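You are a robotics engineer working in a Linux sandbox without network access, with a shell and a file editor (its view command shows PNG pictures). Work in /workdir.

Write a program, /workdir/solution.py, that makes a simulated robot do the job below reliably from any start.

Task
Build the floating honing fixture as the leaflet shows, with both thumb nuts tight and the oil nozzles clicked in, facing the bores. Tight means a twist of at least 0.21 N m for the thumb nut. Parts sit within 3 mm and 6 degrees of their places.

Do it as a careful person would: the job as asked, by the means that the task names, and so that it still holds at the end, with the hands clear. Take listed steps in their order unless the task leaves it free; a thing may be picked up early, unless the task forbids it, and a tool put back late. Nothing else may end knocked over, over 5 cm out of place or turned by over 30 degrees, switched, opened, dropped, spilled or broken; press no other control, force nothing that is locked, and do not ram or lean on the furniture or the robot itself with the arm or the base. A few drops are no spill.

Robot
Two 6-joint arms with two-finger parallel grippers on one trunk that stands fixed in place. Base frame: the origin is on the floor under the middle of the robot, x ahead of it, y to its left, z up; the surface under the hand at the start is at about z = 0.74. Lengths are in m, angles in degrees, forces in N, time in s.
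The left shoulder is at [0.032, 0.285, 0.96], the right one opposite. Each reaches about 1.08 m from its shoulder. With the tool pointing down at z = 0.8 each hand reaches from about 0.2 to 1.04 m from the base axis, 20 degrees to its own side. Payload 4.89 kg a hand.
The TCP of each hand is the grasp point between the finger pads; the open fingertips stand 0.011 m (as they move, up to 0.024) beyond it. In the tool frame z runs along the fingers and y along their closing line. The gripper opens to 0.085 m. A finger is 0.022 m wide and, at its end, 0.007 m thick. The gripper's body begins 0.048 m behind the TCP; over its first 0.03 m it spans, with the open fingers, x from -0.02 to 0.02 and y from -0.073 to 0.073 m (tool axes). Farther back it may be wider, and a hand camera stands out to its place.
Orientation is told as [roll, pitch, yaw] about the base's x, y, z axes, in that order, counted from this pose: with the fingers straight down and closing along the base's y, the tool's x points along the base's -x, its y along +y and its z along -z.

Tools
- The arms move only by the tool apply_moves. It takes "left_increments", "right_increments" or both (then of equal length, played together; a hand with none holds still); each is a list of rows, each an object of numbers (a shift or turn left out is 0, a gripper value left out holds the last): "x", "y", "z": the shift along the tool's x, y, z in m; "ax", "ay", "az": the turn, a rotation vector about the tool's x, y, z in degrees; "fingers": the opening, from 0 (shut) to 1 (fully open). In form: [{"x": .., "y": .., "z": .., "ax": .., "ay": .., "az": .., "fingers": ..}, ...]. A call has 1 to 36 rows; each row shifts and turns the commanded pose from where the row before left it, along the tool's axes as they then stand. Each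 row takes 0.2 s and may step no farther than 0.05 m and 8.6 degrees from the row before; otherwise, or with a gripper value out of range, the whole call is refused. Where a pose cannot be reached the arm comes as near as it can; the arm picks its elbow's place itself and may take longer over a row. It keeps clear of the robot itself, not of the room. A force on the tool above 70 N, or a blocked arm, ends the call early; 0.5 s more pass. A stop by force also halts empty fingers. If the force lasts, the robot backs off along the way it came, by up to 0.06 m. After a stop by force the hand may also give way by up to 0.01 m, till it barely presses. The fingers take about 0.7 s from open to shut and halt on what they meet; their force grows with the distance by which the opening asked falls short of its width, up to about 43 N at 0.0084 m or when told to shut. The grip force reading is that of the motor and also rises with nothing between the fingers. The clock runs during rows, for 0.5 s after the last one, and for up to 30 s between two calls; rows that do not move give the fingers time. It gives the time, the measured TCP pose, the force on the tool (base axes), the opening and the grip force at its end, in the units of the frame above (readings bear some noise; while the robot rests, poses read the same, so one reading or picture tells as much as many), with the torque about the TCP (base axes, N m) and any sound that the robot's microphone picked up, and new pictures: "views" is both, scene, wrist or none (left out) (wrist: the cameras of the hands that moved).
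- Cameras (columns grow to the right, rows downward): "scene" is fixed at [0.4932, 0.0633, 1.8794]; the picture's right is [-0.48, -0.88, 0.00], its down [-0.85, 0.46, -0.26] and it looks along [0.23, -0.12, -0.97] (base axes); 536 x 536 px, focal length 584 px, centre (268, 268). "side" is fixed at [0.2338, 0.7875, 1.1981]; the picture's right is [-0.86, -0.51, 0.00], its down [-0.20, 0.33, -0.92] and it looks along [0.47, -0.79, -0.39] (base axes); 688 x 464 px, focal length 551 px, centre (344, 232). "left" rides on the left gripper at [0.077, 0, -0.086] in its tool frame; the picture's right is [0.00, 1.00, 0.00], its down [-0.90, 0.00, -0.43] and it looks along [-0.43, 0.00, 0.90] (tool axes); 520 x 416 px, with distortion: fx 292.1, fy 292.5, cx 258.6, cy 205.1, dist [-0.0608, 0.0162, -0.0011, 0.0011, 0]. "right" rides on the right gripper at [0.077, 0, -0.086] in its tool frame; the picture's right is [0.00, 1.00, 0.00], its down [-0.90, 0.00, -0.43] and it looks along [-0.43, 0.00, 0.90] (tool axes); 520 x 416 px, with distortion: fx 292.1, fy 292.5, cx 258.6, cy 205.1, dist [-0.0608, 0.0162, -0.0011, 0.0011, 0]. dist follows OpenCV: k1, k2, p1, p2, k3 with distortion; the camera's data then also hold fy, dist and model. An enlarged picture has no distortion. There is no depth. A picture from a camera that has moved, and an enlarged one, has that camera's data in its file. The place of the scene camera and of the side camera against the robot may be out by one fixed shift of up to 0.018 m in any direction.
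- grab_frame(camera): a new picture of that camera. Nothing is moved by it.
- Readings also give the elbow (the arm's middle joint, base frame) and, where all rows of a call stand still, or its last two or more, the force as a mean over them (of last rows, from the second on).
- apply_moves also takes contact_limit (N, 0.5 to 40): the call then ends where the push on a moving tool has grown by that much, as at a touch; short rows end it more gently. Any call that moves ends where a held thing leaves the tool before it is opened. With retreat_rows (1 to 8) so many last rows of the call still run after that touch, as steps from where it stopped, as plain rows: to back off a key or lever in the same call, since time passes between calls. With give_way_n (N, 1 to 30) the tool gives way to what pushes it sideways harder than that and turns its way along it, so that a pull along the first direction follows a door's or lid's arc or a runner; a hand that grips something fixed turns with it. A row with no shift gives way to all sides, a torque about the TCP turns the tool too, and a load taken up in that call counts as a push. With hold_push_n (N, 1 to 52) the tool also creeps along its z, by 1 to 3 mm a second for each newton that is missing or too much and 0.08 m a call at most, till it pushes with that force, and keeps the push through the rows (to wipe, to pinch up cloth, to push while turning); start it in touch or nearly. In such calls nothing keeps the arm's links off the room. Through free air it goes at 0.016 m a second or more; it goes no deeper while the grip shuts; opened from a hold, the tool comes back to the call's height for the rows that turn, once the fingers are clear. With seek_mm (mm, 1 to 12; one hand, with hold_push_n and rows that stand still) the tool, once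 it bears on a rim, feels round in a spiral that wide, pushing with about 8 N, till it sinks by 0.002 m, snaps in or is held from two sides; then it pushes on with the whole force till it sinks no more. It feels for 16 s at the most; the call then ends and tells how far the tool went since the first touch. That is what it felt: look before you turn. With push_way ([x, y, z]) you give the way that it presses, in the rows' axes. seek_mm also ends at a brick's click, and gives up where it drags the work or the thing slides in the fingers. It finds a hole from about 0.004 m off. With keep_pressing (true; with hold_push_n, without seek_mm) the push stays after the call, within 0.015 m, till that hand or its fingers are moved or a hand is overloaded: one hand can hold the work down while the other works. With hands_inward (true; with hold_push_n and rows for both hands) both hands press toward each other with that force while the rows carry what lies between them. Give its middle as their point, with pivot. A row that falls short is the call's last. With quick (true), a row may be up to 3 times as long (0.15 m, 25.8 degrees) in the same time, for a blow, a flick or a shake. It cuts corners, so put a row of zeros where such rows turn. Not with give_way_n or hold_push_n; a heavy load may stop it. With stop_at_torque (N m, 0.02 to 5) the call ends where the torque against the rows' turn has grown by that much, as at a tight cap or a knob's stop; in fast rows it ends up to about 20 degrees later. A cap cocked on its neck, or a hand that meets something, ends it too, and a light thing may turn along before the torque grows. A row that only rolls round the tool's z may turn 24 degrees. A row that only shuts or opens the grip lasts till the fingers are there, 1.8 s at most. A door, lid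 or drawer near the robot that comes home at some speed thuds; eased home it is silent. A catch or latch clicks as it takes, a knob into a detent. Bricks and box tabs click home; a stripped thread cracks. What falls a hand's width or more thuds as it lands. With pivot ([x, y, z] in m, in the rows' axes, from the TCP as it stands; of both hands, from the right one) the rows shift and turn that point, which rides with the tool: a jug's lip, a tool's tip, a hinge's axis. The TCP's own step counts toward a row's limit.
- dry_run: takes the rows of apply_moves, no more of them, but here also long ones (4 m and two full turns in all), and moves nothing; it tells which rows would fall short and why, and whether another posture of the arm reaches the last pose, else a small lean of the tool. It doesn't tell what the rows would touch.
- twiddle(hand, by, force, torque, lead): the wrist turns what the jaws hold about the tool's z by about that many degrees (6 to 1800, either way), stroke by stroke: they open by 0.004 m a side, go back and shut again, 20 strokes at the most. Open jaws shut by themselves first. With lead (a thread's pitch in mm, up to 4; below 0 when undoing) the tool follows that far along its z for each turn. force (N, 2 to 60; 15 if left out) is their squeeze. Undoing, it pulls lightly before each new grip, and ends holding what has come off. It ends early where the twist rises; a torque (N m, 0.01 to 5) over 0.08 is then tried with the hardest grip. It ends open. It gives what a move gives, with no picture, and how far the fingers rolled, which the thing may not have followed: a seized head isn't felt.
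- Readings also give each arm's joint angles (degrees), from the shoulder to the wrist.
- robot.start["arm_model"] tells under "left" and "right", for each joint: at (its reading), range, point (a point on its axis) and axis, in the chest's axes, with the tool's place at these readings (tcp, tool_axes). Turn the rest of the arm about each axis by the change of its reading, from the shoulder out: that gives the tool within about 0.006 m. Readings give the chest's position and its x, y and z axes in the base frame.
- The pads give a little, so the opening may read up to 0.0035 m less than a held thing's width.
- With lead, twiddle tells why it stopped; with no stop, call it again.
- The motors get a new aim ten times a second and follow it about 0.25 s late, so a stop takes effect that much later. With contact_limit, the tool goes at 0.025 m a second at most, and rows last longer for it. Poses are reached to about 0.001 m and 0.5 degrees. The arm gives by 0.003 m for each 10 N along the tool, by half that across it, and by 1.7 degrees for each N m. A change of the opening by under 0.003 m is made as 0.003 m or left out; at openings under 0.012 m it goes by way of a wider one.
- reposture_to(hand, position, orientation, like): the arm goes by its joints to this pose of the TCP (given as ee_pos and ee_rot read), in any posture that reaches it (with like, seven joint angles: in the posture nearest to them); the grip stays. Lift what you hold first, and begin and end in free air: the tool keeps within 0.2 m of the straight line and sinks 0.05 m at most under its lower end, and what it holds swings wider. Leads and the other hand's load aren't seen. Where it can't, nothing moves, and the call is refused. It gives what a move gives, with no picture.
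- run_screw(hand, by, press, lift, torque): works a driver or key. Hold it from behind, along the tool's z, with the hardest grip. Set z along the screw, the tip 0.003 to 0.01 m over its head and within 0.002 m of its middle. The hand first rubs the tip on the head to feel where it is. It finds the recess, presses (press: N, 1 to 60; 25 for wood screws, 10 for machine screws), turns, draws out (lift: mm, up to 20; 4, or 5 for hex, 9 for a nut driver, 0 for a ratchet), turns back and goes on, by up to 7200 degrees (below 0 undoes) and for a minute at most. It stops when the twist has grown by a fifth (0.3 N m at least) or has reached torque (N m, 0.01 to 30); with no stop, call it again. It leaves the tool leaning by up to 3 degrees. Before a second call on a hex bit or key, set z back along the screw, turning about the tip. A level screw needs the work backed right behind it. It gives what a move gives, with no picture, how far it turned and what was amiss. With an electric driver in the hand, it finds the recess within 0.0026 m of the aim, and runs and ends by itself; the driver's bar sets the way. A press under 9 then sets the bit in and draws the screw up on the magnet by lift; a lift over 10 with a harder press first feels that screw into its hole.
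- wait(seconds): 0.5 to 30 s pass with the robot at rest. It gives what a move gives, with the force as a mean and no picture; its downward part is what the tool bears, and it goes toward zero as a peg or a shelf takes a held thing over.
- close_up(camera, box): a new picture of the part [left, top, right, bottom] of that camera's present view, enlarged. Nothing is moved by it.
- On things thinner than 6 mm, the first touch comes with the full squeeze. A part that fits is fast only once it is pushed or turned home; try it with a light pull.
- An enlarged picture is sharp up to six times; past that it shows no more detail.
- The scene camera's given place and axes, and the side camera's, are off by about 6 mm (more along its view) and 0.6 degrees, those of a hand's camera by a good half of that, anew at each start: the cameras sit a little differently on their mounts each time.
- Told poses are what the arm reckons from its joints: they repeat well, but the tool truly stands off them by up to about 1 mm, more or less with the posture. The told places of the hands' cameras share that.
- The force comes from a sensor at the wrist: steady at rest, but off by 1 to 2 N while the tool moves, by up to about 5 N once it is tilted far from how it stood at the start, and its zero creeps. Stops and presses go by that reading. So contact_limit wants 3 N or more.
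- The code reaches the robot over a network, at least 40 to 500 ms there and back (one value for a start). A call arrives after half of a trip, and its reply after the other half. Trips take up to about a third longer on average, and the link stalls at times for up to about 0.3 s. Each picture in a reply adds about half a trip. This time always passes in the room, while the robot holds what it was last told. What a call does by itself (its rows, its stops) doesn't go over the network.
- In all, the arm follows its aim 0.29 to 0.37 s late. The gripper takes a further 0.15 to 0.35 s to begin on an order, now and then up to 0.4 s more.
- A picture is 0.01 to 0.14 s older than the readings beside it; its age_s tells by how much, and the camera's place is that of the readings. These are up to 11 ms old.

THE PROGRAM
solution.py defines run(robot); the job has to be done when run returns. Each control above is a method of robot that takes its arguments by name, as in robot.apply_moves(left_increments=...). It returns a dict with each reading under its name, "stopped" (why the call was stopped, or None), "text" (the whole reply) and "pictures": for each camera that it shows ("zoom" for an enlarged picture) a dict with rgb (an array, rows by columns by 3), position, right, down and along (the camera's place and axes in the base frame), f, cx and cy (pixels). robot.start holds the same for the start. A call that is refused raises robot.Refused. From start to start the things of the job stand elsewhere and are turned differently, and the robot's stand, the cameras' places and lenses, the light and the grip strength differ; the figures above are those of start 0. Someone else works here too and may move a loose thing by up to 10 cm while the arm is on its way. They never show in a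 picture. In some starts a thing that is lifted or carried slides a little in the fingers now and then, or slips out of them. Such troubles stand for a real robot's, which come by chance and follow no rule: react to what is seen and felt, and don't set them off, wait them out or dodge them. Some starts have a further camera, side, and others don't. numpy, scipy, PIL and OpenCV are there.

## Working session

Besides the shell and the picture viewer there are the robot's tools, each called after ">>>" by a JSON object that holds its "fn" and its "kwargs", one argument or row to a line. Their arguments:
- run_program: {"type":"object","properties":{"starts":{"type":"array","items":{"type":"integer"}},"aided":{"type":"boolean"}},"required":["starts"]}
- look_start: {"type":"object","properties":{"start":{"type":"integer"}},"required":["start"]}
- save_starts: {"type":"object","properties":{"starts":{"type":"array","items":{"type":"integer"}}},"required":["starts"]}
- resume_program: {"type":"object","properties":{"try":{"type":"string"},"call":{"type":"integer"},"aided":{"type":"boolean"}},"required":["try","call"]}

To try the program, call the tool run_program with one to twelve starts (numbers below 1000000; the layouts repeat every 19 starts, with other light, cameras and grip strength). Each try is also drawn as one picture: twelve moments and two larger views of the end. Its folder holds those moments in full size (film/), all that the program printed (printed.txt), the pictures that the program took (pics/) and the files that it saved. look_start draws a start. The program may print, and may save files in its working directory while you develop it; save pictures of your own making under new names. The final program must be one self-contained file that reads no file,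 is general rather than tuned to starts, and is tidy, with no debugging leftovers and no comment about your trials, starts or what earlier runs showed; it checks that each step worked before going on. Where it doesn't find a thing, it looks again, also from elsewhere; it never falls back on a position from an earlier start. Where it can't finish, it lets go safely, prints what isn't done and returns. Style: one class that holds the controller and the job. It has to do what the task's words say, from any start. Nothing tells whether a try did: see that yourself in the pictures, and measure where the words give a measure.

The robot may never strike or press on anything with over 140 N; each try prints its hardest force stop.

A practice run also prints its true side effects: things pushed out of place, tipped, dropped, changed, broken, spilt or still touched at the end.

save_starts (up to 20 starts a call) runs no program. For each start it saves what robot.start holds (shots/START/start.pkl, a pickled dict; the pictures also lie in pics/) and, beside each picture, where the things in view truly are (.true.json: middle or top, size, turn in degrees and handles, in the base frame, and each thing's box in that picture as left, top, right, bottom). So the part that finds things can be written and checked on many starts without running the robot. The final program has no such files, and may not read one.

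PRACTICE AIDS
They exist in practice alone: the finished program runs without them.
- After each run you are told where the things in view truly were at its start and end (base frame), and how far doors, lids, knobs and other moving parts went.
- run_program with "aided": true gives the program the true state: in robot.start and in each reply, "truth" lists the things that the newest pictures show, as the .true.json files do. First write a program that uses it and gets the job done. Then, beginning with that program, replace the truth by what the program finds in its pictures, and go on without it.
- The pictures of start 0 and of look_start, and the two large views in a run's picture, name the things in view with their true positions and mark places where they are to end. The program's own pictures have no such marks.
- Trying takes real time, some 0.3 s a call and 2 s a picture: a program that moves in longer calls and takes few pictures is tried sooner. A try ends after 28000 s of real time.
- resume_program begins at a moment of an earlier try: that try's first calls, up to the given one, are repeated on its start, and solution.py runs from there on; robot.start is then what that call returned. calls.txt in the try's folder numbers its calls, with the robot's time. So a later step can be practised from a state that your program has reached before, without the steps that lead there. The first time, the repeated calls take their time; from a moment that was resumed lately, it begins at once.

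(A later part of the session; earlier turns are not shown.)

>>> {"fn": "run_program", "kwargs": {
  "starts": [42,43,55]
}}

```text
start 42: the program ran to its end; ended at 621 s after 377 calls; force stops 0; side effects: none; picture: runs/010_start42/film.png
truly, at the start (base frame, m): bronze guide sleeve middle [0.563, 0.272, 0.749], turned -30.0 degrees; brass float ring middle [0.734, 0.21, 0.748], turned 147.0 degrees; black nest middle [0.92, 0.215, 0.749], turned -79.0 degrees; raw bushing middle [0.64, 0.097, 0.75], turned 168.0 degrees; spacer sleeve middle [0.782, -0.209, 0.761], turned -29.0 degrees; bronze guide sleeve middle [0.905, 0.129, 0.749], turned 8.0 degrees; brass float ring middle [1.049, 0.34, 0.748], turned -100.0 degrees; black nest middle [0.76, 0.382, 0.749], turned 3.0 degrees; raw bushing middle [0.967, 0.06, 0.75], turned 159.0 degrees; spacer sleeve middle [0.668, -0.292, 0.761], turned 8.0 degrees; blue clamp bridge middle [0.867, 0.35, 0.746], turned 87.0 degrees; thumb nut middle [0.72, 0.045, 0.75], turned -167.0 degrees; oil nozzle middle [0.848, 0.146, 0.765], turned 118.0 degrees; thumb nut middle [0.77, -0.294, 0.75], turned 95.0 degrees; oil nozzle middle [0.975, -0.244, 0.749], turned -20.0 degrees
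truly, at the end (base frame, m): bronze guide sleeve middle [0.81, 0.137, 0.757], turned -90.0 degrees; brass float ring middle [0.81, 0.063, 0.768], turned 90.0 degrees; black nest middle [0.81, 0.063, 0.781], turned 0.0 degrees; raw bushing middle [0.81, 0.137, 0.792], turned 168.0 degrees; spacer sleeve middle [0.81, 0.008, 0.781], turned 17.0 degrees; bronze guide sleeve middle [0.81, 0.063, 0.757], turned -38.0 degrees; brass float ring middle [0.81, 0.137, 0.768], turned -90.0 degrees; black nest middle [0.811, 0.137, 0.781], turned 0.0 degrees; raw bushing middle [0.81, 0.064, 0.792], turned 158.0 degrees; spacer sleeve middle [0.668, -0.292, 0.761], turned 8.0 degrees; blue clamp bridge middle [0.867, 0.35, 0.746], turned 87.0 degrees; thumb nut middle [0.72, 0.045, 0.75], turned -167.0 degrees; oil nozzle middle [0.631, -0.04, 0.745], turned 118.0 degrees; thumb nut middle [0.77, -0.294, 0.75], turned 95.0 degrees; oil nozzle middle [0.975, -0.244, 0.749], turned -20.0 degrees
Mishap: the guide sleeve has slipped out of the left hand.
Mishap: no spacer can be gripped.
Mishap: the spacer is not where it was seen.
Mishap: the spacer is not where it was seen.
Mishap: no spacer can be gripped.
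Mishap: the left hand has missed the spacer.
Mishap: no spacer can be gripped.
Mishap: no spacer can be gripped.
Not fitted: 1 x spacer, 1 x bridge, 2 x thumb nut, 2 x nozzle

start 43: the program ran to its end; ended at 1281 s after 528 calls; force stops 0; side effects: none; picture: runs/010_start43/film.png
truly, at the start (base frame, m): bronze guide sleeve middle [0.858, 0.244, 0.749], turned -154.0 degrees; brass float ring middle [0.801, 0.539, 0.748], turned -33.0 degrees; black nest middle [0.945, 0.161, 0.749], turned 91.0 degrees; raw bushing middle [0.947, -0.314, 0.75], turned -25.0 degrees; spacer sleeve middle [0.611, -0.024, 0.761], turned -70.0 degrees; bronze guide sleeve middle [0.917, 0.028, 0.749], turned -16.0 degrees; brass float ring middle [1.116, 0.383, 0.748], turned -117.0 degrees; black nest middle [0.616, 0.324, 0.749], turned 44.0 degrees; raw bushing middle [0.716, 0.163, 0.75], turned 65.0 degrees; spacer sleeve middle [0.814, -0.237, 0.761], turned -127.0 degrees; blue clamp bridge middle [0.933, 0.391, 0.757], turned 30.0 degrees; thumb nut middle [0.878, -0.07, 0.75], turned -94.0 degrees; oil nozzle middle [0.641, 0.132, 0.745], turned 24.0 degrees; thumb nut middle [0.834, -0.319, 0.75], turned -68.0 degrees; oil nozzle middle [0.824, -0.381, 0.745], turned 112.0 degrees
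truly, at the end (base frame, m): bronze guide sleeve middle [0.81, 0.137, 0.757], turned -154.0 degrees; brass float ring middle [0.81, 0.137, 0.768], turned -90.0 degrees; black nest middle [0.81, 0.063, 0.781], turned 0.0 degrees; raw bushing middle [0.81, 0.063, 0.792], turned -25.0 degrees; spacer sleeve middle [0.81, 0.192, 0.781], turned -84.0 degrees; bronze guide sleeve middle [0.81, 0.063, 0.757], turned -79.0 degrees; brass float ring middle [0.81, 0.063, 0.768], turned 90.0 degrees; black nest middle [0.81, 0.137, 0.781], turned 0.0 degrees; raw bushing middle [0.81, 0.138, 0.792], turned 66.0 degrees; spacer sleeve middle [0.809, 0.008, 0.781], turned -126.0 degrees; blue clamp bridge middle [0.81, 0.1, 0.809], turned 90.0 degrees; thumb nut middle [0.81, 0.192, 0.825], turned -100.0 degrees; oil nozzle middle [0.848, 0.063, 0.796], turned -92.0 degrees; thumb nut middle [0.81, 0.008, 0.825], turned -78.0 degrees; oil nozzle middle [0.849, 0.137, 0.796], turned -90.0 degrees
Mishap: the left hand has missed the guide sleeve.
Mishap: the guide sleeve cannot be put in as it is held.
Mishap: the right hand has missed the thumb nut.
The fixture is built.

start 55: the program ran to its end; ended at 637 s after 376 calls; force stops 0; side effects: none; picture: runs/010_start55/film.png
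truly, at the start (base frame, m): bronze guide sleeve middle [0.945, 0.295, 0.749], turned 86.0 degrees; brass float ring middle [0.864, 0.073, 0.748], turned 80.0 degrees; black nest middle [0.865, 0.369, 0.749], turned 58.0 degrees; raw bushing middle [0.753, -0.015, 0.75], turned -7.0 degrees; spacer sleeve middle [0.845, -0.36, 0.761], turned 84.0 degrees; bronze guide sleeve middle [1.058, 0.339, 0.749], turned 123.0 degrees; brass float ring middle [0.701, 0.079, 0.748], turned -145.0 degrees; black nest middle [0.92, 0.167, 0.749], turned 120.0 degrees; raw bushing middle [0.973, -0.104, 0.75], turned -88.0 degrees; spacer sleeve middle [0.931, -0.518, 0.761], turned 128.0 degrees; blue clamp bridge middle [1.102, 0.216, 0.746], turned -61.0 degrees; thumb nut middle [0.762, -0.267, 0.75], turned 143.0 degrees; oil nozzle middle [0.663, -0.305, 0.745], turned 10.0 degrees; thumb nut middle [0.861, -0.445, 0.75], turned 109.0 degrees; oil nozzle middle [0.695, -0.096, 0.745], turned 130.0 degrees
truly, at the end (base frame, m): bronze guide sleeve middle [0.86, -0.137, 0.757], turned 115.0 degrees; brass float ring middle [0.86, -0.063, 0.768], turned 90.0 degrees; black nest middle [0.86, -0.137, 0.781], turned 0.0 degrees; raw bushing middle [0.86, -0.137, 0.792], turned -7.0 degrees; spacer sleeve middle [0.845, -0.36, 0.761], turned 84.0 degrees; bronze guide sleeve middle [0.86, -0.063, 0.757], turned 94.0 degrees; brass float ring middle [0.86, -0.137, 0.768], turned -90.0 degrees; black nest middle [0.86, -0.063, 0.781], turned -180.0 degrees; raw bushing middle [0.86, -0.063, 0.792], turned -88.0 degrees; spacer sleeve middle [0.861, -0.192, 0.781], turned 98.0 degrees; blue clamp bridge middle [1.102, 0.216, 0.746], turned -61.0 degrees; thumb nut middle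 [0.762, -0.267, 0.75], turned 143.0 degrees; oil nozzle middle [0.663, -0.305, 0.745], turned 10.0 degrees; thumb nut middle [0.861, -0.445, 0.75], turned 109.0 degrees; oil nozzle middle [0.695, -0.096, 0.745], turned 130.0 degrees
Mishap: the spacer is not where it was seen.
Mishap: no spacer can be gripped.
Mishap: the spacer is not where it was seen.
Mishap: the spacer is not where it was seen.
Mishap: the spacer is not where it was seen.
Mishap: the spacer is not where it was seen.
Mishap: the spacer is not where it was seen.
Not fitted: 1 x spacer, 1 x bridge, 2 x thumb nut, 2 x nozzle
```

```bash
cd /workdir; grep -A60 "SEAT.*spacer" runs/010_start42/log.txt | cut -c1-260 | head -48; echo; grep -B3 -A22 "GRASP.*spacer" runs/010_start55/log.txt | cut -c1-260 | head -40
```

```text
[280 478s] SEAT right spacer [-0.  -0.1  0.6] tilt0.1 yaw-0.1 sup=0.84 col=0.95 sig=0.84 mer=0.81
[280 478s] CHECKPOINT 280
[284 491s] inspect left spacer [920.4 432.1 766.6] tilt71.4 yaw92.8 moved [-2.1  6.7 -0.1] sup=0.74 col=0.92 sig=0.78 mer=0.70
[286 493s] inspect left spacer [922.5 434.2 749.5] tilt90.0 yaw90.0 moved [  2.1   2.  -17.2] sup=0.52 col=0.93 sig=0.74 mer=0.49
[286 493s] !!! no spacer can be gripped
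[297 500s] survey [('bridge', 865, 349, 749, 1.0), ('nozzle', 630, -41, 749, 0.0), ('nozzle', 975, -246, 748, -0.0), ('thumb nut', 719, 44, 750, 1.0), ('thumb nut', 770, -296, 750, 1.0), ('spacer', 800, 9, 823, 1.0)]
[297 500s] CHECKPOINT 297
[299 509s] inspect left spacer [800.5   8.3 802. ] tilt1.0 yaw-0.3 moved [0. 0. 0.] sup=0.22 col=0.96 sig=0.94 mer=0.22
[299 509s] !!! the spacer is not where it was seen
[310 516s] survey [('bridge', 865, 349, 749, 1.0), ('nozzle', 630, -40, 746, 0.1), ('nozzle', 975, -246, 748, -0.0), ('thumb nut', 719, 44, 750, 1.0), ('thumb nut', 770, -296, 750, 1.0), ('spacer', 800, 9, 823, 1.0)]
[310 516s] CHECKPOINT 310
[312 525s] inspect left spacer [800.5   8.3 802. ] tilt1.0 yaw-0.3 moved [0. 0. 0.] sup=0.24 col=0.96 sig=0.94 mer=0.23
[312 525s] !!! the spacer is not where it was seen
[323 532s] survey [('bridge', 865, 349, 750, 1.0), ('nozzle', 630, -41, 749, 0.0), ('nozzle', 975, -246, 748, -0.0), ('thumb nut', 719, 44, 750, 1.0), ('thumb nut', 770, -296, 750, 1.0), ('spacer', 944, 425, 767, 0.0)]
[323 532s] CHECKPOINT 323
[325 543s] inspect left spacer [921.1 432.3 764.7] tilt73.8 yaw91.2 moved [-1.3  7.  -1.6] sup=0.75 col=0.90 sig=0.84 mer=0.70
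[327 545s] inspect left spacer [922.9 434.  749.5] tilt90.0 yaw90.3 moved [  1.8   1.7 -15.2] sup=0.53 col=0.98 sig=0.74 mer=0.53
[327 545s] !!! no spacer can be gripped
[338 552s] survey [('bridge', 864, 349, 750, 1.0), ('nozzle', 630, -41, 748, 0.0), ('nozzle', 975, -246, 748, -0.0), ('thumb nut', 719, 44, 750, 1.0), ('thumb nut', 770, -296, 750, 1.0), ('spacer', 944, 425, 767, 0.0)]
[338 552s] CHECKPOINT 338
[341 564s] inspect left spacer [922.4 432.6 761.7] tilt74.9 yaw88.3 moved [-0.2  7.3 -5.2] sup=0.75 col=0.92 sig=0.85 mer=0.70
[341 564s] GRASP left spacer (0, 0, 0) cost 20.5 open 34.0
[346 574s] closed 34.0 of 20.0 F [0.0, 0.4, 0.0] 0.2
[346 574s] !!! the left hand has missed the spacer
[358 582s] survey [('bridge', 865, 349, 749, 1.0), ('nozzle', 630, -40, 747, 0.1), ('nozzle', 975, -246, 748, -0.0), ('thumb nut', 719, 44, 750, 1.0), ('thumb nut', 770, -296, 750, 1.0), ('spacer', 944, 425, 767, 0.0)]
[358 582s] CHECKPOINT 358
[360 594s] inspect left spacer [920.9 432.5 764.7] tilt70.8 yaw91.3 moved [-1.6  7.2 -2. ] sup=0.77 col=0.90 sig=0.79 mer=0.71
[362 596s] inspect left spacer [924.  434.4 749.5] tilt90.0 yaw89.9 moved [  3.2   2.  -15.2] sup=0.53 col=0.98 sig=0.74 mer=0.52
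[362 596s] !!! no spacer can be gripped
[373 603s] survey [('bridge', 865, 349, 749, 1.0), ('nozzle', 630, -41, 748, 0.0), ('nozzle', 975, -246, 748, -0.0), ('thumb nut', 719, 44, 750, 1.0), ('thumb nut', 770, -296, 750, 1.0), ('spacer', 944, 425, 767, 0.0)]
[373 603s] CHECKPOINT 373
[375 614s] inspect left spacer [928.2 434.5 744.8] tilt74.6 yaw88.5 moved [  5.8   9.1 -21.7] sup=0.74 col=0.98 sig=0.64 mer=0.73
[375 614s] !!! no spacer can be gripped
[377 622s] cpu 74

[272 494s] SEAT right bushing [-1.  -0.1  1.1] tilt1.0 yaw0.1 sup=0.81 col=0.98 sig=0.89 mer=0.80
[272 494s] CHECKPOINT 272
[274 500s] inspect right spacer [ 931.8 -517.5  739.7] tilt0.0 yaw-0.0 moved [ 1.6  1.  -0.1] sup=0.70 col=0.96 sig=0.94 mer=0.68
[274 500s] GRASP right spacer (0, 30, 0, 0) cost 1.0 open 34.0
[278 508s] closed 19.6 of 20.0 F [1.3, 0.1, -0.2] 41.8
[282 513s] hold spacer shift [ 0.2  0.5 -0.1] [ 0.5  0.4 -0. ] sup=0.85 col=0.96 sig=0.94 mer=0.83
[283 513s] plate [ 0.7 -0.   0. ][ 0. -0. -0.] sup=0.91 col=0.99 sig=0.41 mer=0.90
[287 523s] IN spacer off [ 1.3 -0.4  0.2] cost 0.1 [ 859.5 -191.7  814.1] tilt0.9 yaw134.6 F [-1.4, -1.2, 6.5]
[292 529s] SEAT right spacer [ 1.2 -0.4  0.5] tilt0.2 yaw0.1 sup=0.86 col=0.95 sig=0.82 mer=0.83
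[292 529s] CHECKPOINT 292
[294 532s] inspect right spacer [ 994.5 -406.3  742.7] tilt4.8 yaw-0.3 moved [0. 0. 0.] sup=0.31 col=0.48 sig=0.94 mer=0.20
[294 532s] !!! the spacer is not where it was seen
[305 539s] survey [('bridge', 1102, 215, 749, 1.0), ('nozzle', 660, -305, 748, 0.1), ('nozzle', 694, -95, 748, 0.0), ('thumb nut', 762, -266, 750, 1.0), ('thumb nut', 860, -445, 750, 1.0), ('spacer', 851, -195, 824, 1.0)]
[305 539s] CHECKPOINT 305
[308 549s] inspect right spacer [ 860.7 -191.5  759.7] tilt0.0 yaw0.0 moved [  9.3   3.2 -42.4] sup=0.82 col=0.95 sig=0.63 mer=0.79
[308 549s] !!! no spacer can be gripped
[319 556s] survey [('bridge', 1102, 215, 748, 1.0), ('nozzle', 661, -305, 748, 0.1), ('nozzle', 694, -95, 748, 0.0), ('thumb nut', 762, -266, 750, 1.0), ('thumb nut', 860, -445, 750, 1.0), ('spacer', 851, -195, 824, 1.0)]
[319 556s] CHECKPOINT 319
[321 565s] inspect right spacer [ 851.3 -194.8  802.1] tilt0.8 yaw1.1 moved [0. 0. 0.] sup=0.08 col=0.52 sig=0.84 mer=0.05
[321 565s] !!! the spacer is not where it was seen
[332 572s] survey [('bridge', 1102, 215, 748, 1.0), ('nozzle', 661, -305, 747, 0.1), ('nozzle', 694, -95, 749, 0.0), ('thumb nut', 762, -266, 750, 1.0), ('thumb nut', 860, -445, 750, 1.0), ('spacer', 851, -195, 824, 1.0)]
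[332 572s] CHECKPOINT 332
[334 580s] inspect right spacer [ 851.3 -194.7  802.1] tilt0.8 yaw1.1 moved [0. 0. 0.] sup=0.09 col=0.52 sig=0.84 mer=0.06
[334 580s] !!! the spacer is not where it was seen
[345 587s] survey [('bridge', 1102, 215, 748, 1.0), ('nozzle', 660, -305, 748, 0.1), ('nozzle', 694, -95, 748, 0.0), ('thumb nut', 762, -266, 750, 1.0), ('thumb nut', 860, -445, 750, 1.0), ('spacer', 996, -294, 764, 1.0)]
[345 587s] CHECKPOINT 345
```

```bash
cd /workdir && ls && wc -l src/*.py && cat build.sh tail_dev.py && ls runs | tail -20
```

```text
C10.npy
__pycache__
build.sh
devlib.py
devwrap.py
dv.py
geo.py
main.py
mont.py
pics
runs
s1.out
s2.out
shots
showlog.py
sim.py
simall.sh
solution.py
src
start0
t1.py
t10.py
t11.py
t12.py
t13.py
t2.py
t3.py
t4.py
t5.py
t6.py
t7.out
t7.py
t8.py
t9.py
tail_dev.py
tail_mosaic.py
v
worlds.pkl
  147 src/1_geometry.py
  205 src/2_shapes.py
  336 src/3_vision.py
  397 src/4_planning.py
  641 src/5_job.py
 1726 total
#!/bin/bash
cd /workdir; cat src/[0-9]*.py > main.py; cp main.py solution.py
for f in "$@"; do cat $f >> solution.py; done

import sys,time,pickle,os,traceback; sys.path.insert(0,'/workdir')
from devwrap import wrap
def run(robot):
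    Dev=wrap(FixtureBuilder,globals())
    job=Dev.resumed(robot,open('/workdir/resume.txt').read().strip()) if robot.start['t']>1 else Dev(robot)
    try: job.build()
    finally: job.finish_log()
006_start23
006_start24
006_start25
006_start26
006_start27
006_start28
006_start29
006_start30
007_start31
007_start32
007_start33
007_start34
007_start35
007_start36
007_start37
008_start14
009_start14
010_start42
010_start43
010_start55
```

```bash
cd /workdir && cat src/1_geometry.py src/2_shapes.py
```

```text
"""Builds the floating honing fixture that the leaflet shows.

Parts are found by their colours and located by fitting their outlines to camera pictures. Grips
are chosen by a search that knows the reach of the arms and the shape of the hands.
Lengths are in millimetres, angles in degrees; a pose is a 4 x 4 matrix in the base frame.
"""
from functools import lru_cache
from itertools import product
from types import SimpleNamespace as Record

import cv2
import numpy as np
from scipy.spatial.transform import Rotation

# ---------------------------------------------------------------------------------------------
# Poses and solids
# ---------------------------------------------------------------------------------------------

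X, Y, Z = np.eye(3)


def frame(at=(0, 0, 0), turn=(0, 0, 0)):
    """The pose at a point, turned by a rotation vector."""
    pose = np.eye(4)
    pose[:3, :3] = cv2.Rodrigues(np.radians(np.array(turn, float)))[0]
    pose[:3, 3] = at
    return pose


def spin(axis, angle):
    return frame(turn=np.multiply(axis, angle))


def inverse(pose):
    result = np.eye(4)
    result[:3, :3] = pose[:3, :3].T
    result[:3, 3] = -pose[:3, 3] @ pose[:3, :3]
    return result


def carry(pose, points):
    return np.asarray(points, float) @ pose[:3, :3].T + pose[:3, 3]


def shifted(pose, by):
    return frame(by) @ pose


def turned_about(pose, turn, pivot):
    return frame(pivot, turn) @ shifted(pose, -np.asarray(pivot))


def turn_of(pose):
    return Rotation.from_matrix(pose[:3, :3]).as_rotvec(degrees=True)


def norm(vectors):
    return np.linalg.norm(vectors, axis=-1)


def unit(vectors):
    return np.asarray(vectors, float) / np.maximum(norm(vectors), 1e-9)[..., None]


def angle_between(a, b):
    return np.degrees(np.arctan2(norm(np.cross(a, b)), np.dot(a, b)))


def swing(a, b):
    """The shortest turn that takes direction a to direction b."""
    return unit(np.cross(a, b)) * angle_between(a, b)


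def wrapped(angle, period=360.0):
    return (angle + period / 2) % period - period / 2


def heading(direction):
    return np.degrees(np.arctan2(direction[1], direction[0]))


def spread(reach, step):
    """Evenly spaced values from -reach to reach, zero among them."""
    count = int(reach / step)
    return np.arange(-count, count + 1) * float(step)


def grid(xs, ys, zs=(0.0,)):
    return np.stack(np.meshgrid(xs, ys, zs, indexing="ij"), -1).reshape(-1, 3).astype(float)


def box(low, high, pose=np.eye(4)):
    return pose, np.array(low, float), np.array(high, float)


def tube(inner, outer, bottom, top, pose=np.eye(4)):
    """A solid round the z axis of its pose; its bounds are (radius, height)."""
    return pose, np.array([inner or -outer, bottom], float), np.array([outer, top], float)


def along(start, end):
    """The pose at start whose z axis points to end, and the length between them."""
    way = np.subtract(end, start)
    return frame(start, swing(Z, way + 1e-6 * Y)), norm(way)


def rod(start, end, radius):
    pose, length = along(start, end)
    return tube(0, radius, 0, length, pose)


def placed(solids, pose):
    return [(pose @ own, low, high) for own, low, high in solids]


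def distance(solids, points):
    """Signed distance of each point from the nearest of the solids."""
    nearest = np.full(len(points), 1e3)
    for pose, low, high in solids:
        local = (points - pose[:3, 3]) @ pose[:3, :3]
        if len(low) == 2:
            local = np.column_stack([np.hypot(local[:, 0], local[:, 1]), local[:, 2]])
        beyond = np.maximum(low - local, local - high).T
        outside = np.sqrt((np.maximum(beyond, 0) ** 2).sum(0))
        nearest = np.minimum(nearest, outside + np.minimum(np.maximum.reduce(beyond), 0))
    return nearest


def shell(solids, gap):
    """Points on the surfaces of the solids, about gap apart."""
    clouds = []
    for pose, low, high in solids:
        if len(low) == 2:
            low = np.maximum(low, [0, -np.inf])
        ticks = [np.linspace(a, b, int(np.ceil((b - a) / gap)) + 1) for a, b in zip(low, high)]
        nodes = np.stack(np.meshgrid(*ticks), -1).reshape(-1, len(low))
        nodes = nodes[((nodes == low) | (nodes == high)).any(1)]
        if len(low) == 2:
            nodes = np.vstack([r * spokes(1 + int(6.3 * r / gap)) + z * Z for r, z in nodes])
        clouds.append(carry(pose, nodes))
    return np.vstack(clouds)


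def spokes(count):
    angles = (np.arange(count) + 0.5) * 2 * np.pi / count
    return np.column_stack([np.cos(angles), np.sin(angles), np.zeros(count)])


# ---------------------------------------------------------------------------------------------
# What the things look like
#
# edges: rows of (point, tangent, normal of one face, normal of the other face)
# rods: (start, end, radius at start, radius at end), seen by their two outlines
# skin: rows of (point, normal, colour)
# ---------------------------------------------------------------------------------------------

OTHER, WOOD, GREY, BLUE, ORANGE, BRASS = 0, 1, 2, 4, 8, 16


def rows_of(*columns):
    return np.hstack(np.broadcast_arrays(*[np.atleast_2d(column) for column in columns])).astype(float)


def tinted(points, normals, colour):
    return np.column_stack([rows_of(points, normals), np.full(len(points), colour)])


def circles(profile, centre=(0, 0, 0), gap=3.0):
    """Edges at the inner corners of a (radius, height) profile that runs up the outside first."""
    faces = unit(np.diff(profile, axis=0))
    edges = []
    for (radius, height), before, after in zip(profile[1:-1], faces, faces[1:]):
        out = spokes(max(20, int(6.3 * radius / gap)))
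        edges.append(rows_of(radius * out + height * Z + centre, np.cross(Z, out),
                             before[1] * out - before[0] * Z, after[1] * out - after[0] * Z))
    return np.vstack(edges)


def line(start, end, normal, other_normal, gap=3.0):
    way = np.subtract(end, start)
    count = max(3, int(norm(way) / gap))
    return rows_of(start + (np.arange(count)[:, None] + 0.5) / count * way, unit(way), normal, other_normal)


def rectangle(x0, x1, y0, y1, height, gap=3.0):
    corners = np.array([(x0, y0, height), (x1, y0, height), (x1, y1, height), (x0, y1, height)], float)
    return np.vstack([line(a, b, Z, unit(np.cross(b - a, Z)), gap)
                      for a, b in zip(corners, np.roll(corners, -1, 0))])


def countersink(x, y, height, radius, chamfer):
    profile = [(radius + 5, height), (radius + chamfer, height), (radius, height - chamfer), (radius, height - 5)]
    return circles(profile, (x, y, 0), 2.0)


def surround(edges, gap):
    """Skin that asks for bare table just outside a rectangle."""
    return tinted((edges[:, :3] + gap * edges[:, 9:])[::3], Z, WOOD)


def shape_of(edges, skin, solids, rods=(), **more):
    cloud = shell(solids, 2.0)
    middle = (cloud.min(0) + cloud.max(0)) / 2
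    return Record(edges=np.vstack(edges), skin=np.vstack(skin), solids=solids, rods=rods, cloud=cloud,
                  middle=middle, extent=norm(cloud - middle).max(), **more)


def lathe_skin(profile, colour):
    skin = []
    for a, b in zip(np.array(profile, float), np.array(profile[1:], float)):
        length, face, out = norm(b - a), unit(b - a), spokes(24)
        if length >= 2:
            for share in (np.arange(np.ceil(length / 6)) + 0.5) / np.ceil(length / 6):
                radius, height = a + share * (b - a)
                skin.append(tinted(radius * out + height * Z, face[1] * out - face[0] * Z, colour))
    return np.vstack(skin)


def lathe_part(profile, colour, solids, edges=(), marks=None, **more):
    closed = profile + profile[:2]
    walls = [((0, 0, a[1]), (0, 0, b[1]), a[0], b[0]) for a, b in zip(profile, profile[1:])
             if a[0] == b[0] and b[1] > a[1]]
    radius, height = np.max(profile, axis=0)
    if marks is not None:
        edges = [marks, *edges]
    return shape_of([circles(closed), *edges], [lathe_skin(closed[:-1], colour)], solids, walls,
                    colour=colour, radius=radius, height=height, marks=marks, **more)


def washer(inner, outer, height, inner_chamfer, outer_chamfer):
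    i, o = inner_chamfer, outer_chamfer
    return [(outer - o, 0), (outer, o), (outer, height - o), (outer - o, height),
            (inner + i, height), (inner, height - i), (inner, i), (inner + i, 0)]


def plain_part(inner, outer, height, colour, **more):
    return lathe_part(washer(inner, outer, height, 1.1, 0.8), colour, [tube(inner, outer, 0, height)], **more)


def ring_shape():
    """The tabs lie along x, the slots under the ring along y."""
    tabs = [rectangle(a, b, -3, 3, 16, 1.0) for a, b in ((19.7, 26.4), (-26.4, -19.7))]
    flanks = [line((s * 20.3, t * 4, height), (s * 26, t * 4, height), t * Y, normal, 1.0)
              for s in (-1, 1) for t in (-1, 1) for height, normal in ((15, unit(t * Y + Z)), (12, t * Y))]
    solids = [tube(19.1, 27, 0, 12), box((19.5, -4, 12), (26.5, 4, 16)), box((-26.5, -4, 12), (-19.5, 4, 16))]
    return lathe_part(washer(19.1, 27, 12, 1.0, 0.9), BRASS, solids, marks=np.vstack(tabs + flanks))


def nest_shape():
    """The white marks, and the slots under them, lie along x."""
    profile = [(26.1, 0), (27, 0.9), (27, 17.1), (26.1, 18), (23.6, 18), (22.3, 16.7), (22.3, 10),
               (16, 10), (15, 9), (15, 0)]
    marks = [rectangle(a, b, -1.6, 1.6, 18, 0.5) for a, b in ((23.6, 25.8), (-25.8, -23.6))]
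    return lathe_part(profile, GREY, [tube(15, 27, 0, 10), tube(22.3, 27, 8, 18)], marks=np.vstack(marks))


def nut_shape():
    profile = [(8.4, 0), (9, 0.6), (9, 6), (15.2, 6), (15.8, 6.7), (15.8, 19.3), (15.2, 20),
               (5.4, 20), (4.2, 18.8), (4.2, 0)]
    return lathe_part(profile, GREY, [tube(4.2, 9, 0, 8), tube(4.2, 16, 6, 20)])


def nozzle_shape():
    """It stands on the tip of its pin, with the spout along x."""
    stem = [(0, 0), (3, 0), (4, 1), (4, 10), (6.4, 10), (7, 10.6), (7, 74)]
    head = [(7, 74), (7.4, 74), (8, 74.6), (8, 91), (7, 92), (0, 92)]
    root, bend, tip = np.array([(8.5, 0, 83), (16, 0, 81.2), (30.5, 0, 77.6)])
    rods = [((0, 0, 1), (0, 0, 10), 4, 4), ((0, 0, 11), (0, 0, 74), 7, 7), ((0, 0, 75), (0, 0, 91), 8, 8),
            (root, bend, 4.4, 4.4), (bend, tip, 4.4, 2.0)]
    axis, length = along(bend, tip)
    spout = carry(axis, np.vstack([(4.6 - 2.4 * share) * spokes(24) + share * length * Z
                                   for share in np.linspace(0.2, 0.95, 16)]))
    skin = [lathe_skin(stem, BRASS), lathe_skin(head, ORANGE)]
    skin += [tinted(np.linspace(root, tip, 19)[1:-2] + 2 * side, side, ORANGE) for side in (Y, -Y, Z)]
    solids = [tube(0, 4, 0, 12), tube(0, 7, 10, 76), tube(0, 8, 74, 92), rod(root, bend, 4.4), rod(bend, tip, 2.8)]
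    return shape_of([circles(stem + head[1:], gap=2.0)], skin, solids, rods, spout=spout)


def bridge_shape():
    """It lies along y, like the base plate."""
    outline = rectangle(-23.6, 23.6, -107.6, 107.6, 12, 2.0)
    holes = [countersink(0, s * y, 12, r, 1.0) for y, r in ((BORE_Y, 15.5), (STUD_Y, 4.5)) for s in (-1, 1)]
    foot = rectangle(-24, 24, -108, 108, 0.4, 4.0)
    foot[:, 6:9] = foot[:, 9:]
    face = np.vstack([grid((-20, 20), spread(104, 8), (12,)), grid(spread(14, 7), (-72, -10, 0, 10, 72), (12,))])
    return shape_of([outline, foot, *holes], [tinted(face, Z, BLUE)], [box((-24, -108, 0), (24, 108, 12))],
                    colour=BLUE, height=12, marks=None)


def plate_shape():
    """The origin lies on the top face between the bores; x points to the nozzle holes."""
    outline = rectangle(-45, 70, -125, 125, 0)
    edges, rods, solids = [outline], [], [box((-45, -125, -PLATE_HEIGHT), (70, 125, 0))]
    for s in (-1, 1):
        edges += [countersink(0, s * BORE_Y, 0, 18.7, 1.3), countersink(NOZZLE_X, s * BORE_Y, 0, 4.3, 1.0)]
        rods.append(((0, s * STUD_Y, 3), (0, s * STUD_Y, 50), 4, 4))
        solids.append(tube(0, 4, 0, STUD_HEIGHT, frame((0, s * STUD_Y, 0))))
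        solids += [tube(0, 6, 0, 5, frame((x, s * 113, 0))) for x in (-33, 58)]
        solids += [box((-4, -3, 0), (4, 3, 4), frame((0, s * BORE_Y + key, 0))) for key in (-24, 24)]
    skin = [tinted(grid((-36, 30, 62), spread(105, 15)), Z, GREY), surround(outline, 22)]
    return shape_of(edges, skin, solids, rods)


def rest_shape():
    outline = rectangle(-25, 25, -85, 85, 3)
    bars = [(s * 68 - 6, s * 68 + 6) for s in (-1, 1)]
    solids = [box((-25, -85, 0), (25, 85, 3))] + [box((-25, a, 0), (25, b, 16)) for a, b in bars]
    skin = [tinted(grid((-16, 0, 16), spread(72, 12), (3,)), Z, GREY), surround(outline, 14)]
    return shape_of([outline] + [rectangle(-25, 25, a, b, 16) for a, b in bars], skin, solids)


def holder_shape():
    outline = rectangle(-15, 15, -45, 45, 15)
    edges = [outline, rectangle(-12, 12, 45, 67, 3), rectangle(-12, 12, -67, -45, 3)]
    solids = [box((-15, -45, 0), (15, 45, 15)), box((-12, -67, 0), (12, 67, 3))]
    solids += [tube(0, 5, 0, 7, frame((0, s * 56, 0))) for s in (-1, 1)]
    skin = [tinted(grid((-8, 8), spread(60, 10), (9,)), Z, GREY), surround(rectangle(-15, 15, -67, 67, 3), 14)]
    return shape_of(edges, skin, solids)


def leaflet_shape():
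    """The board leans back from its lower edge, which lies along y."""
    lean = frame((0, 0, 12), -58.5 * Y)
    outline = rectangle(0, 297, -210, 210, 0, 8.0)
    edges = np.hstack([carry(lean, outline[:, :3])] + [outline[:, i:i + 3] @ lean[:3, :3].T for i in (3, 6, 9)])
    margin = carry(lean, np.vstack([grid((8,), spread(200, 20)), grid(range(20, 200, 20), (-202, 202))]))
    outside = np.vstack([grid((-14,), spread(200, 20)), grid((0, 15), (-235, 235))])
    skin = [tinted(margin, lean[:3, 2], GREY), tinted(outside, Z, WOOD)]
    solids = [box((-10, -216, -2), (303, 216, 0), lean)]
    return shape_of([edges], skin, solids)


PLATE_HEIGHT, STUD_HEIGHT = 20.0, 66.0
BORE_Y, STUD_Y, NOZZLE_X = 37.0, 92.0, 50.0

SHAPES = {
    "guide sleeve": plain_part(14.35, 18.5, 19, BRASS),
    "float ring": ring_shape(),
    "nest": nest_shape(),
    "bushing": plain_part(14.0, 22, 20, GREY),
    "spacer": plain_part(4.3, 10, 43, GREY),
    "bridge": bridge_shape(),
    "thumb nut": nut_shape(),
    "nozzle": nozzle_shape(),
    "plate": plate_shape(),
    "rest": rest_shape(),
    "holder": holder_shape(),
    "leaflet": leaflet_shape(),
}

ONE_WAY_UP = ("float ring", "nest", "thumb nut")
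NOZZLE_SIDES = [spin(X, side * 89.1) @ spin(Z, -side * 10) for side in (1, -1)]
```

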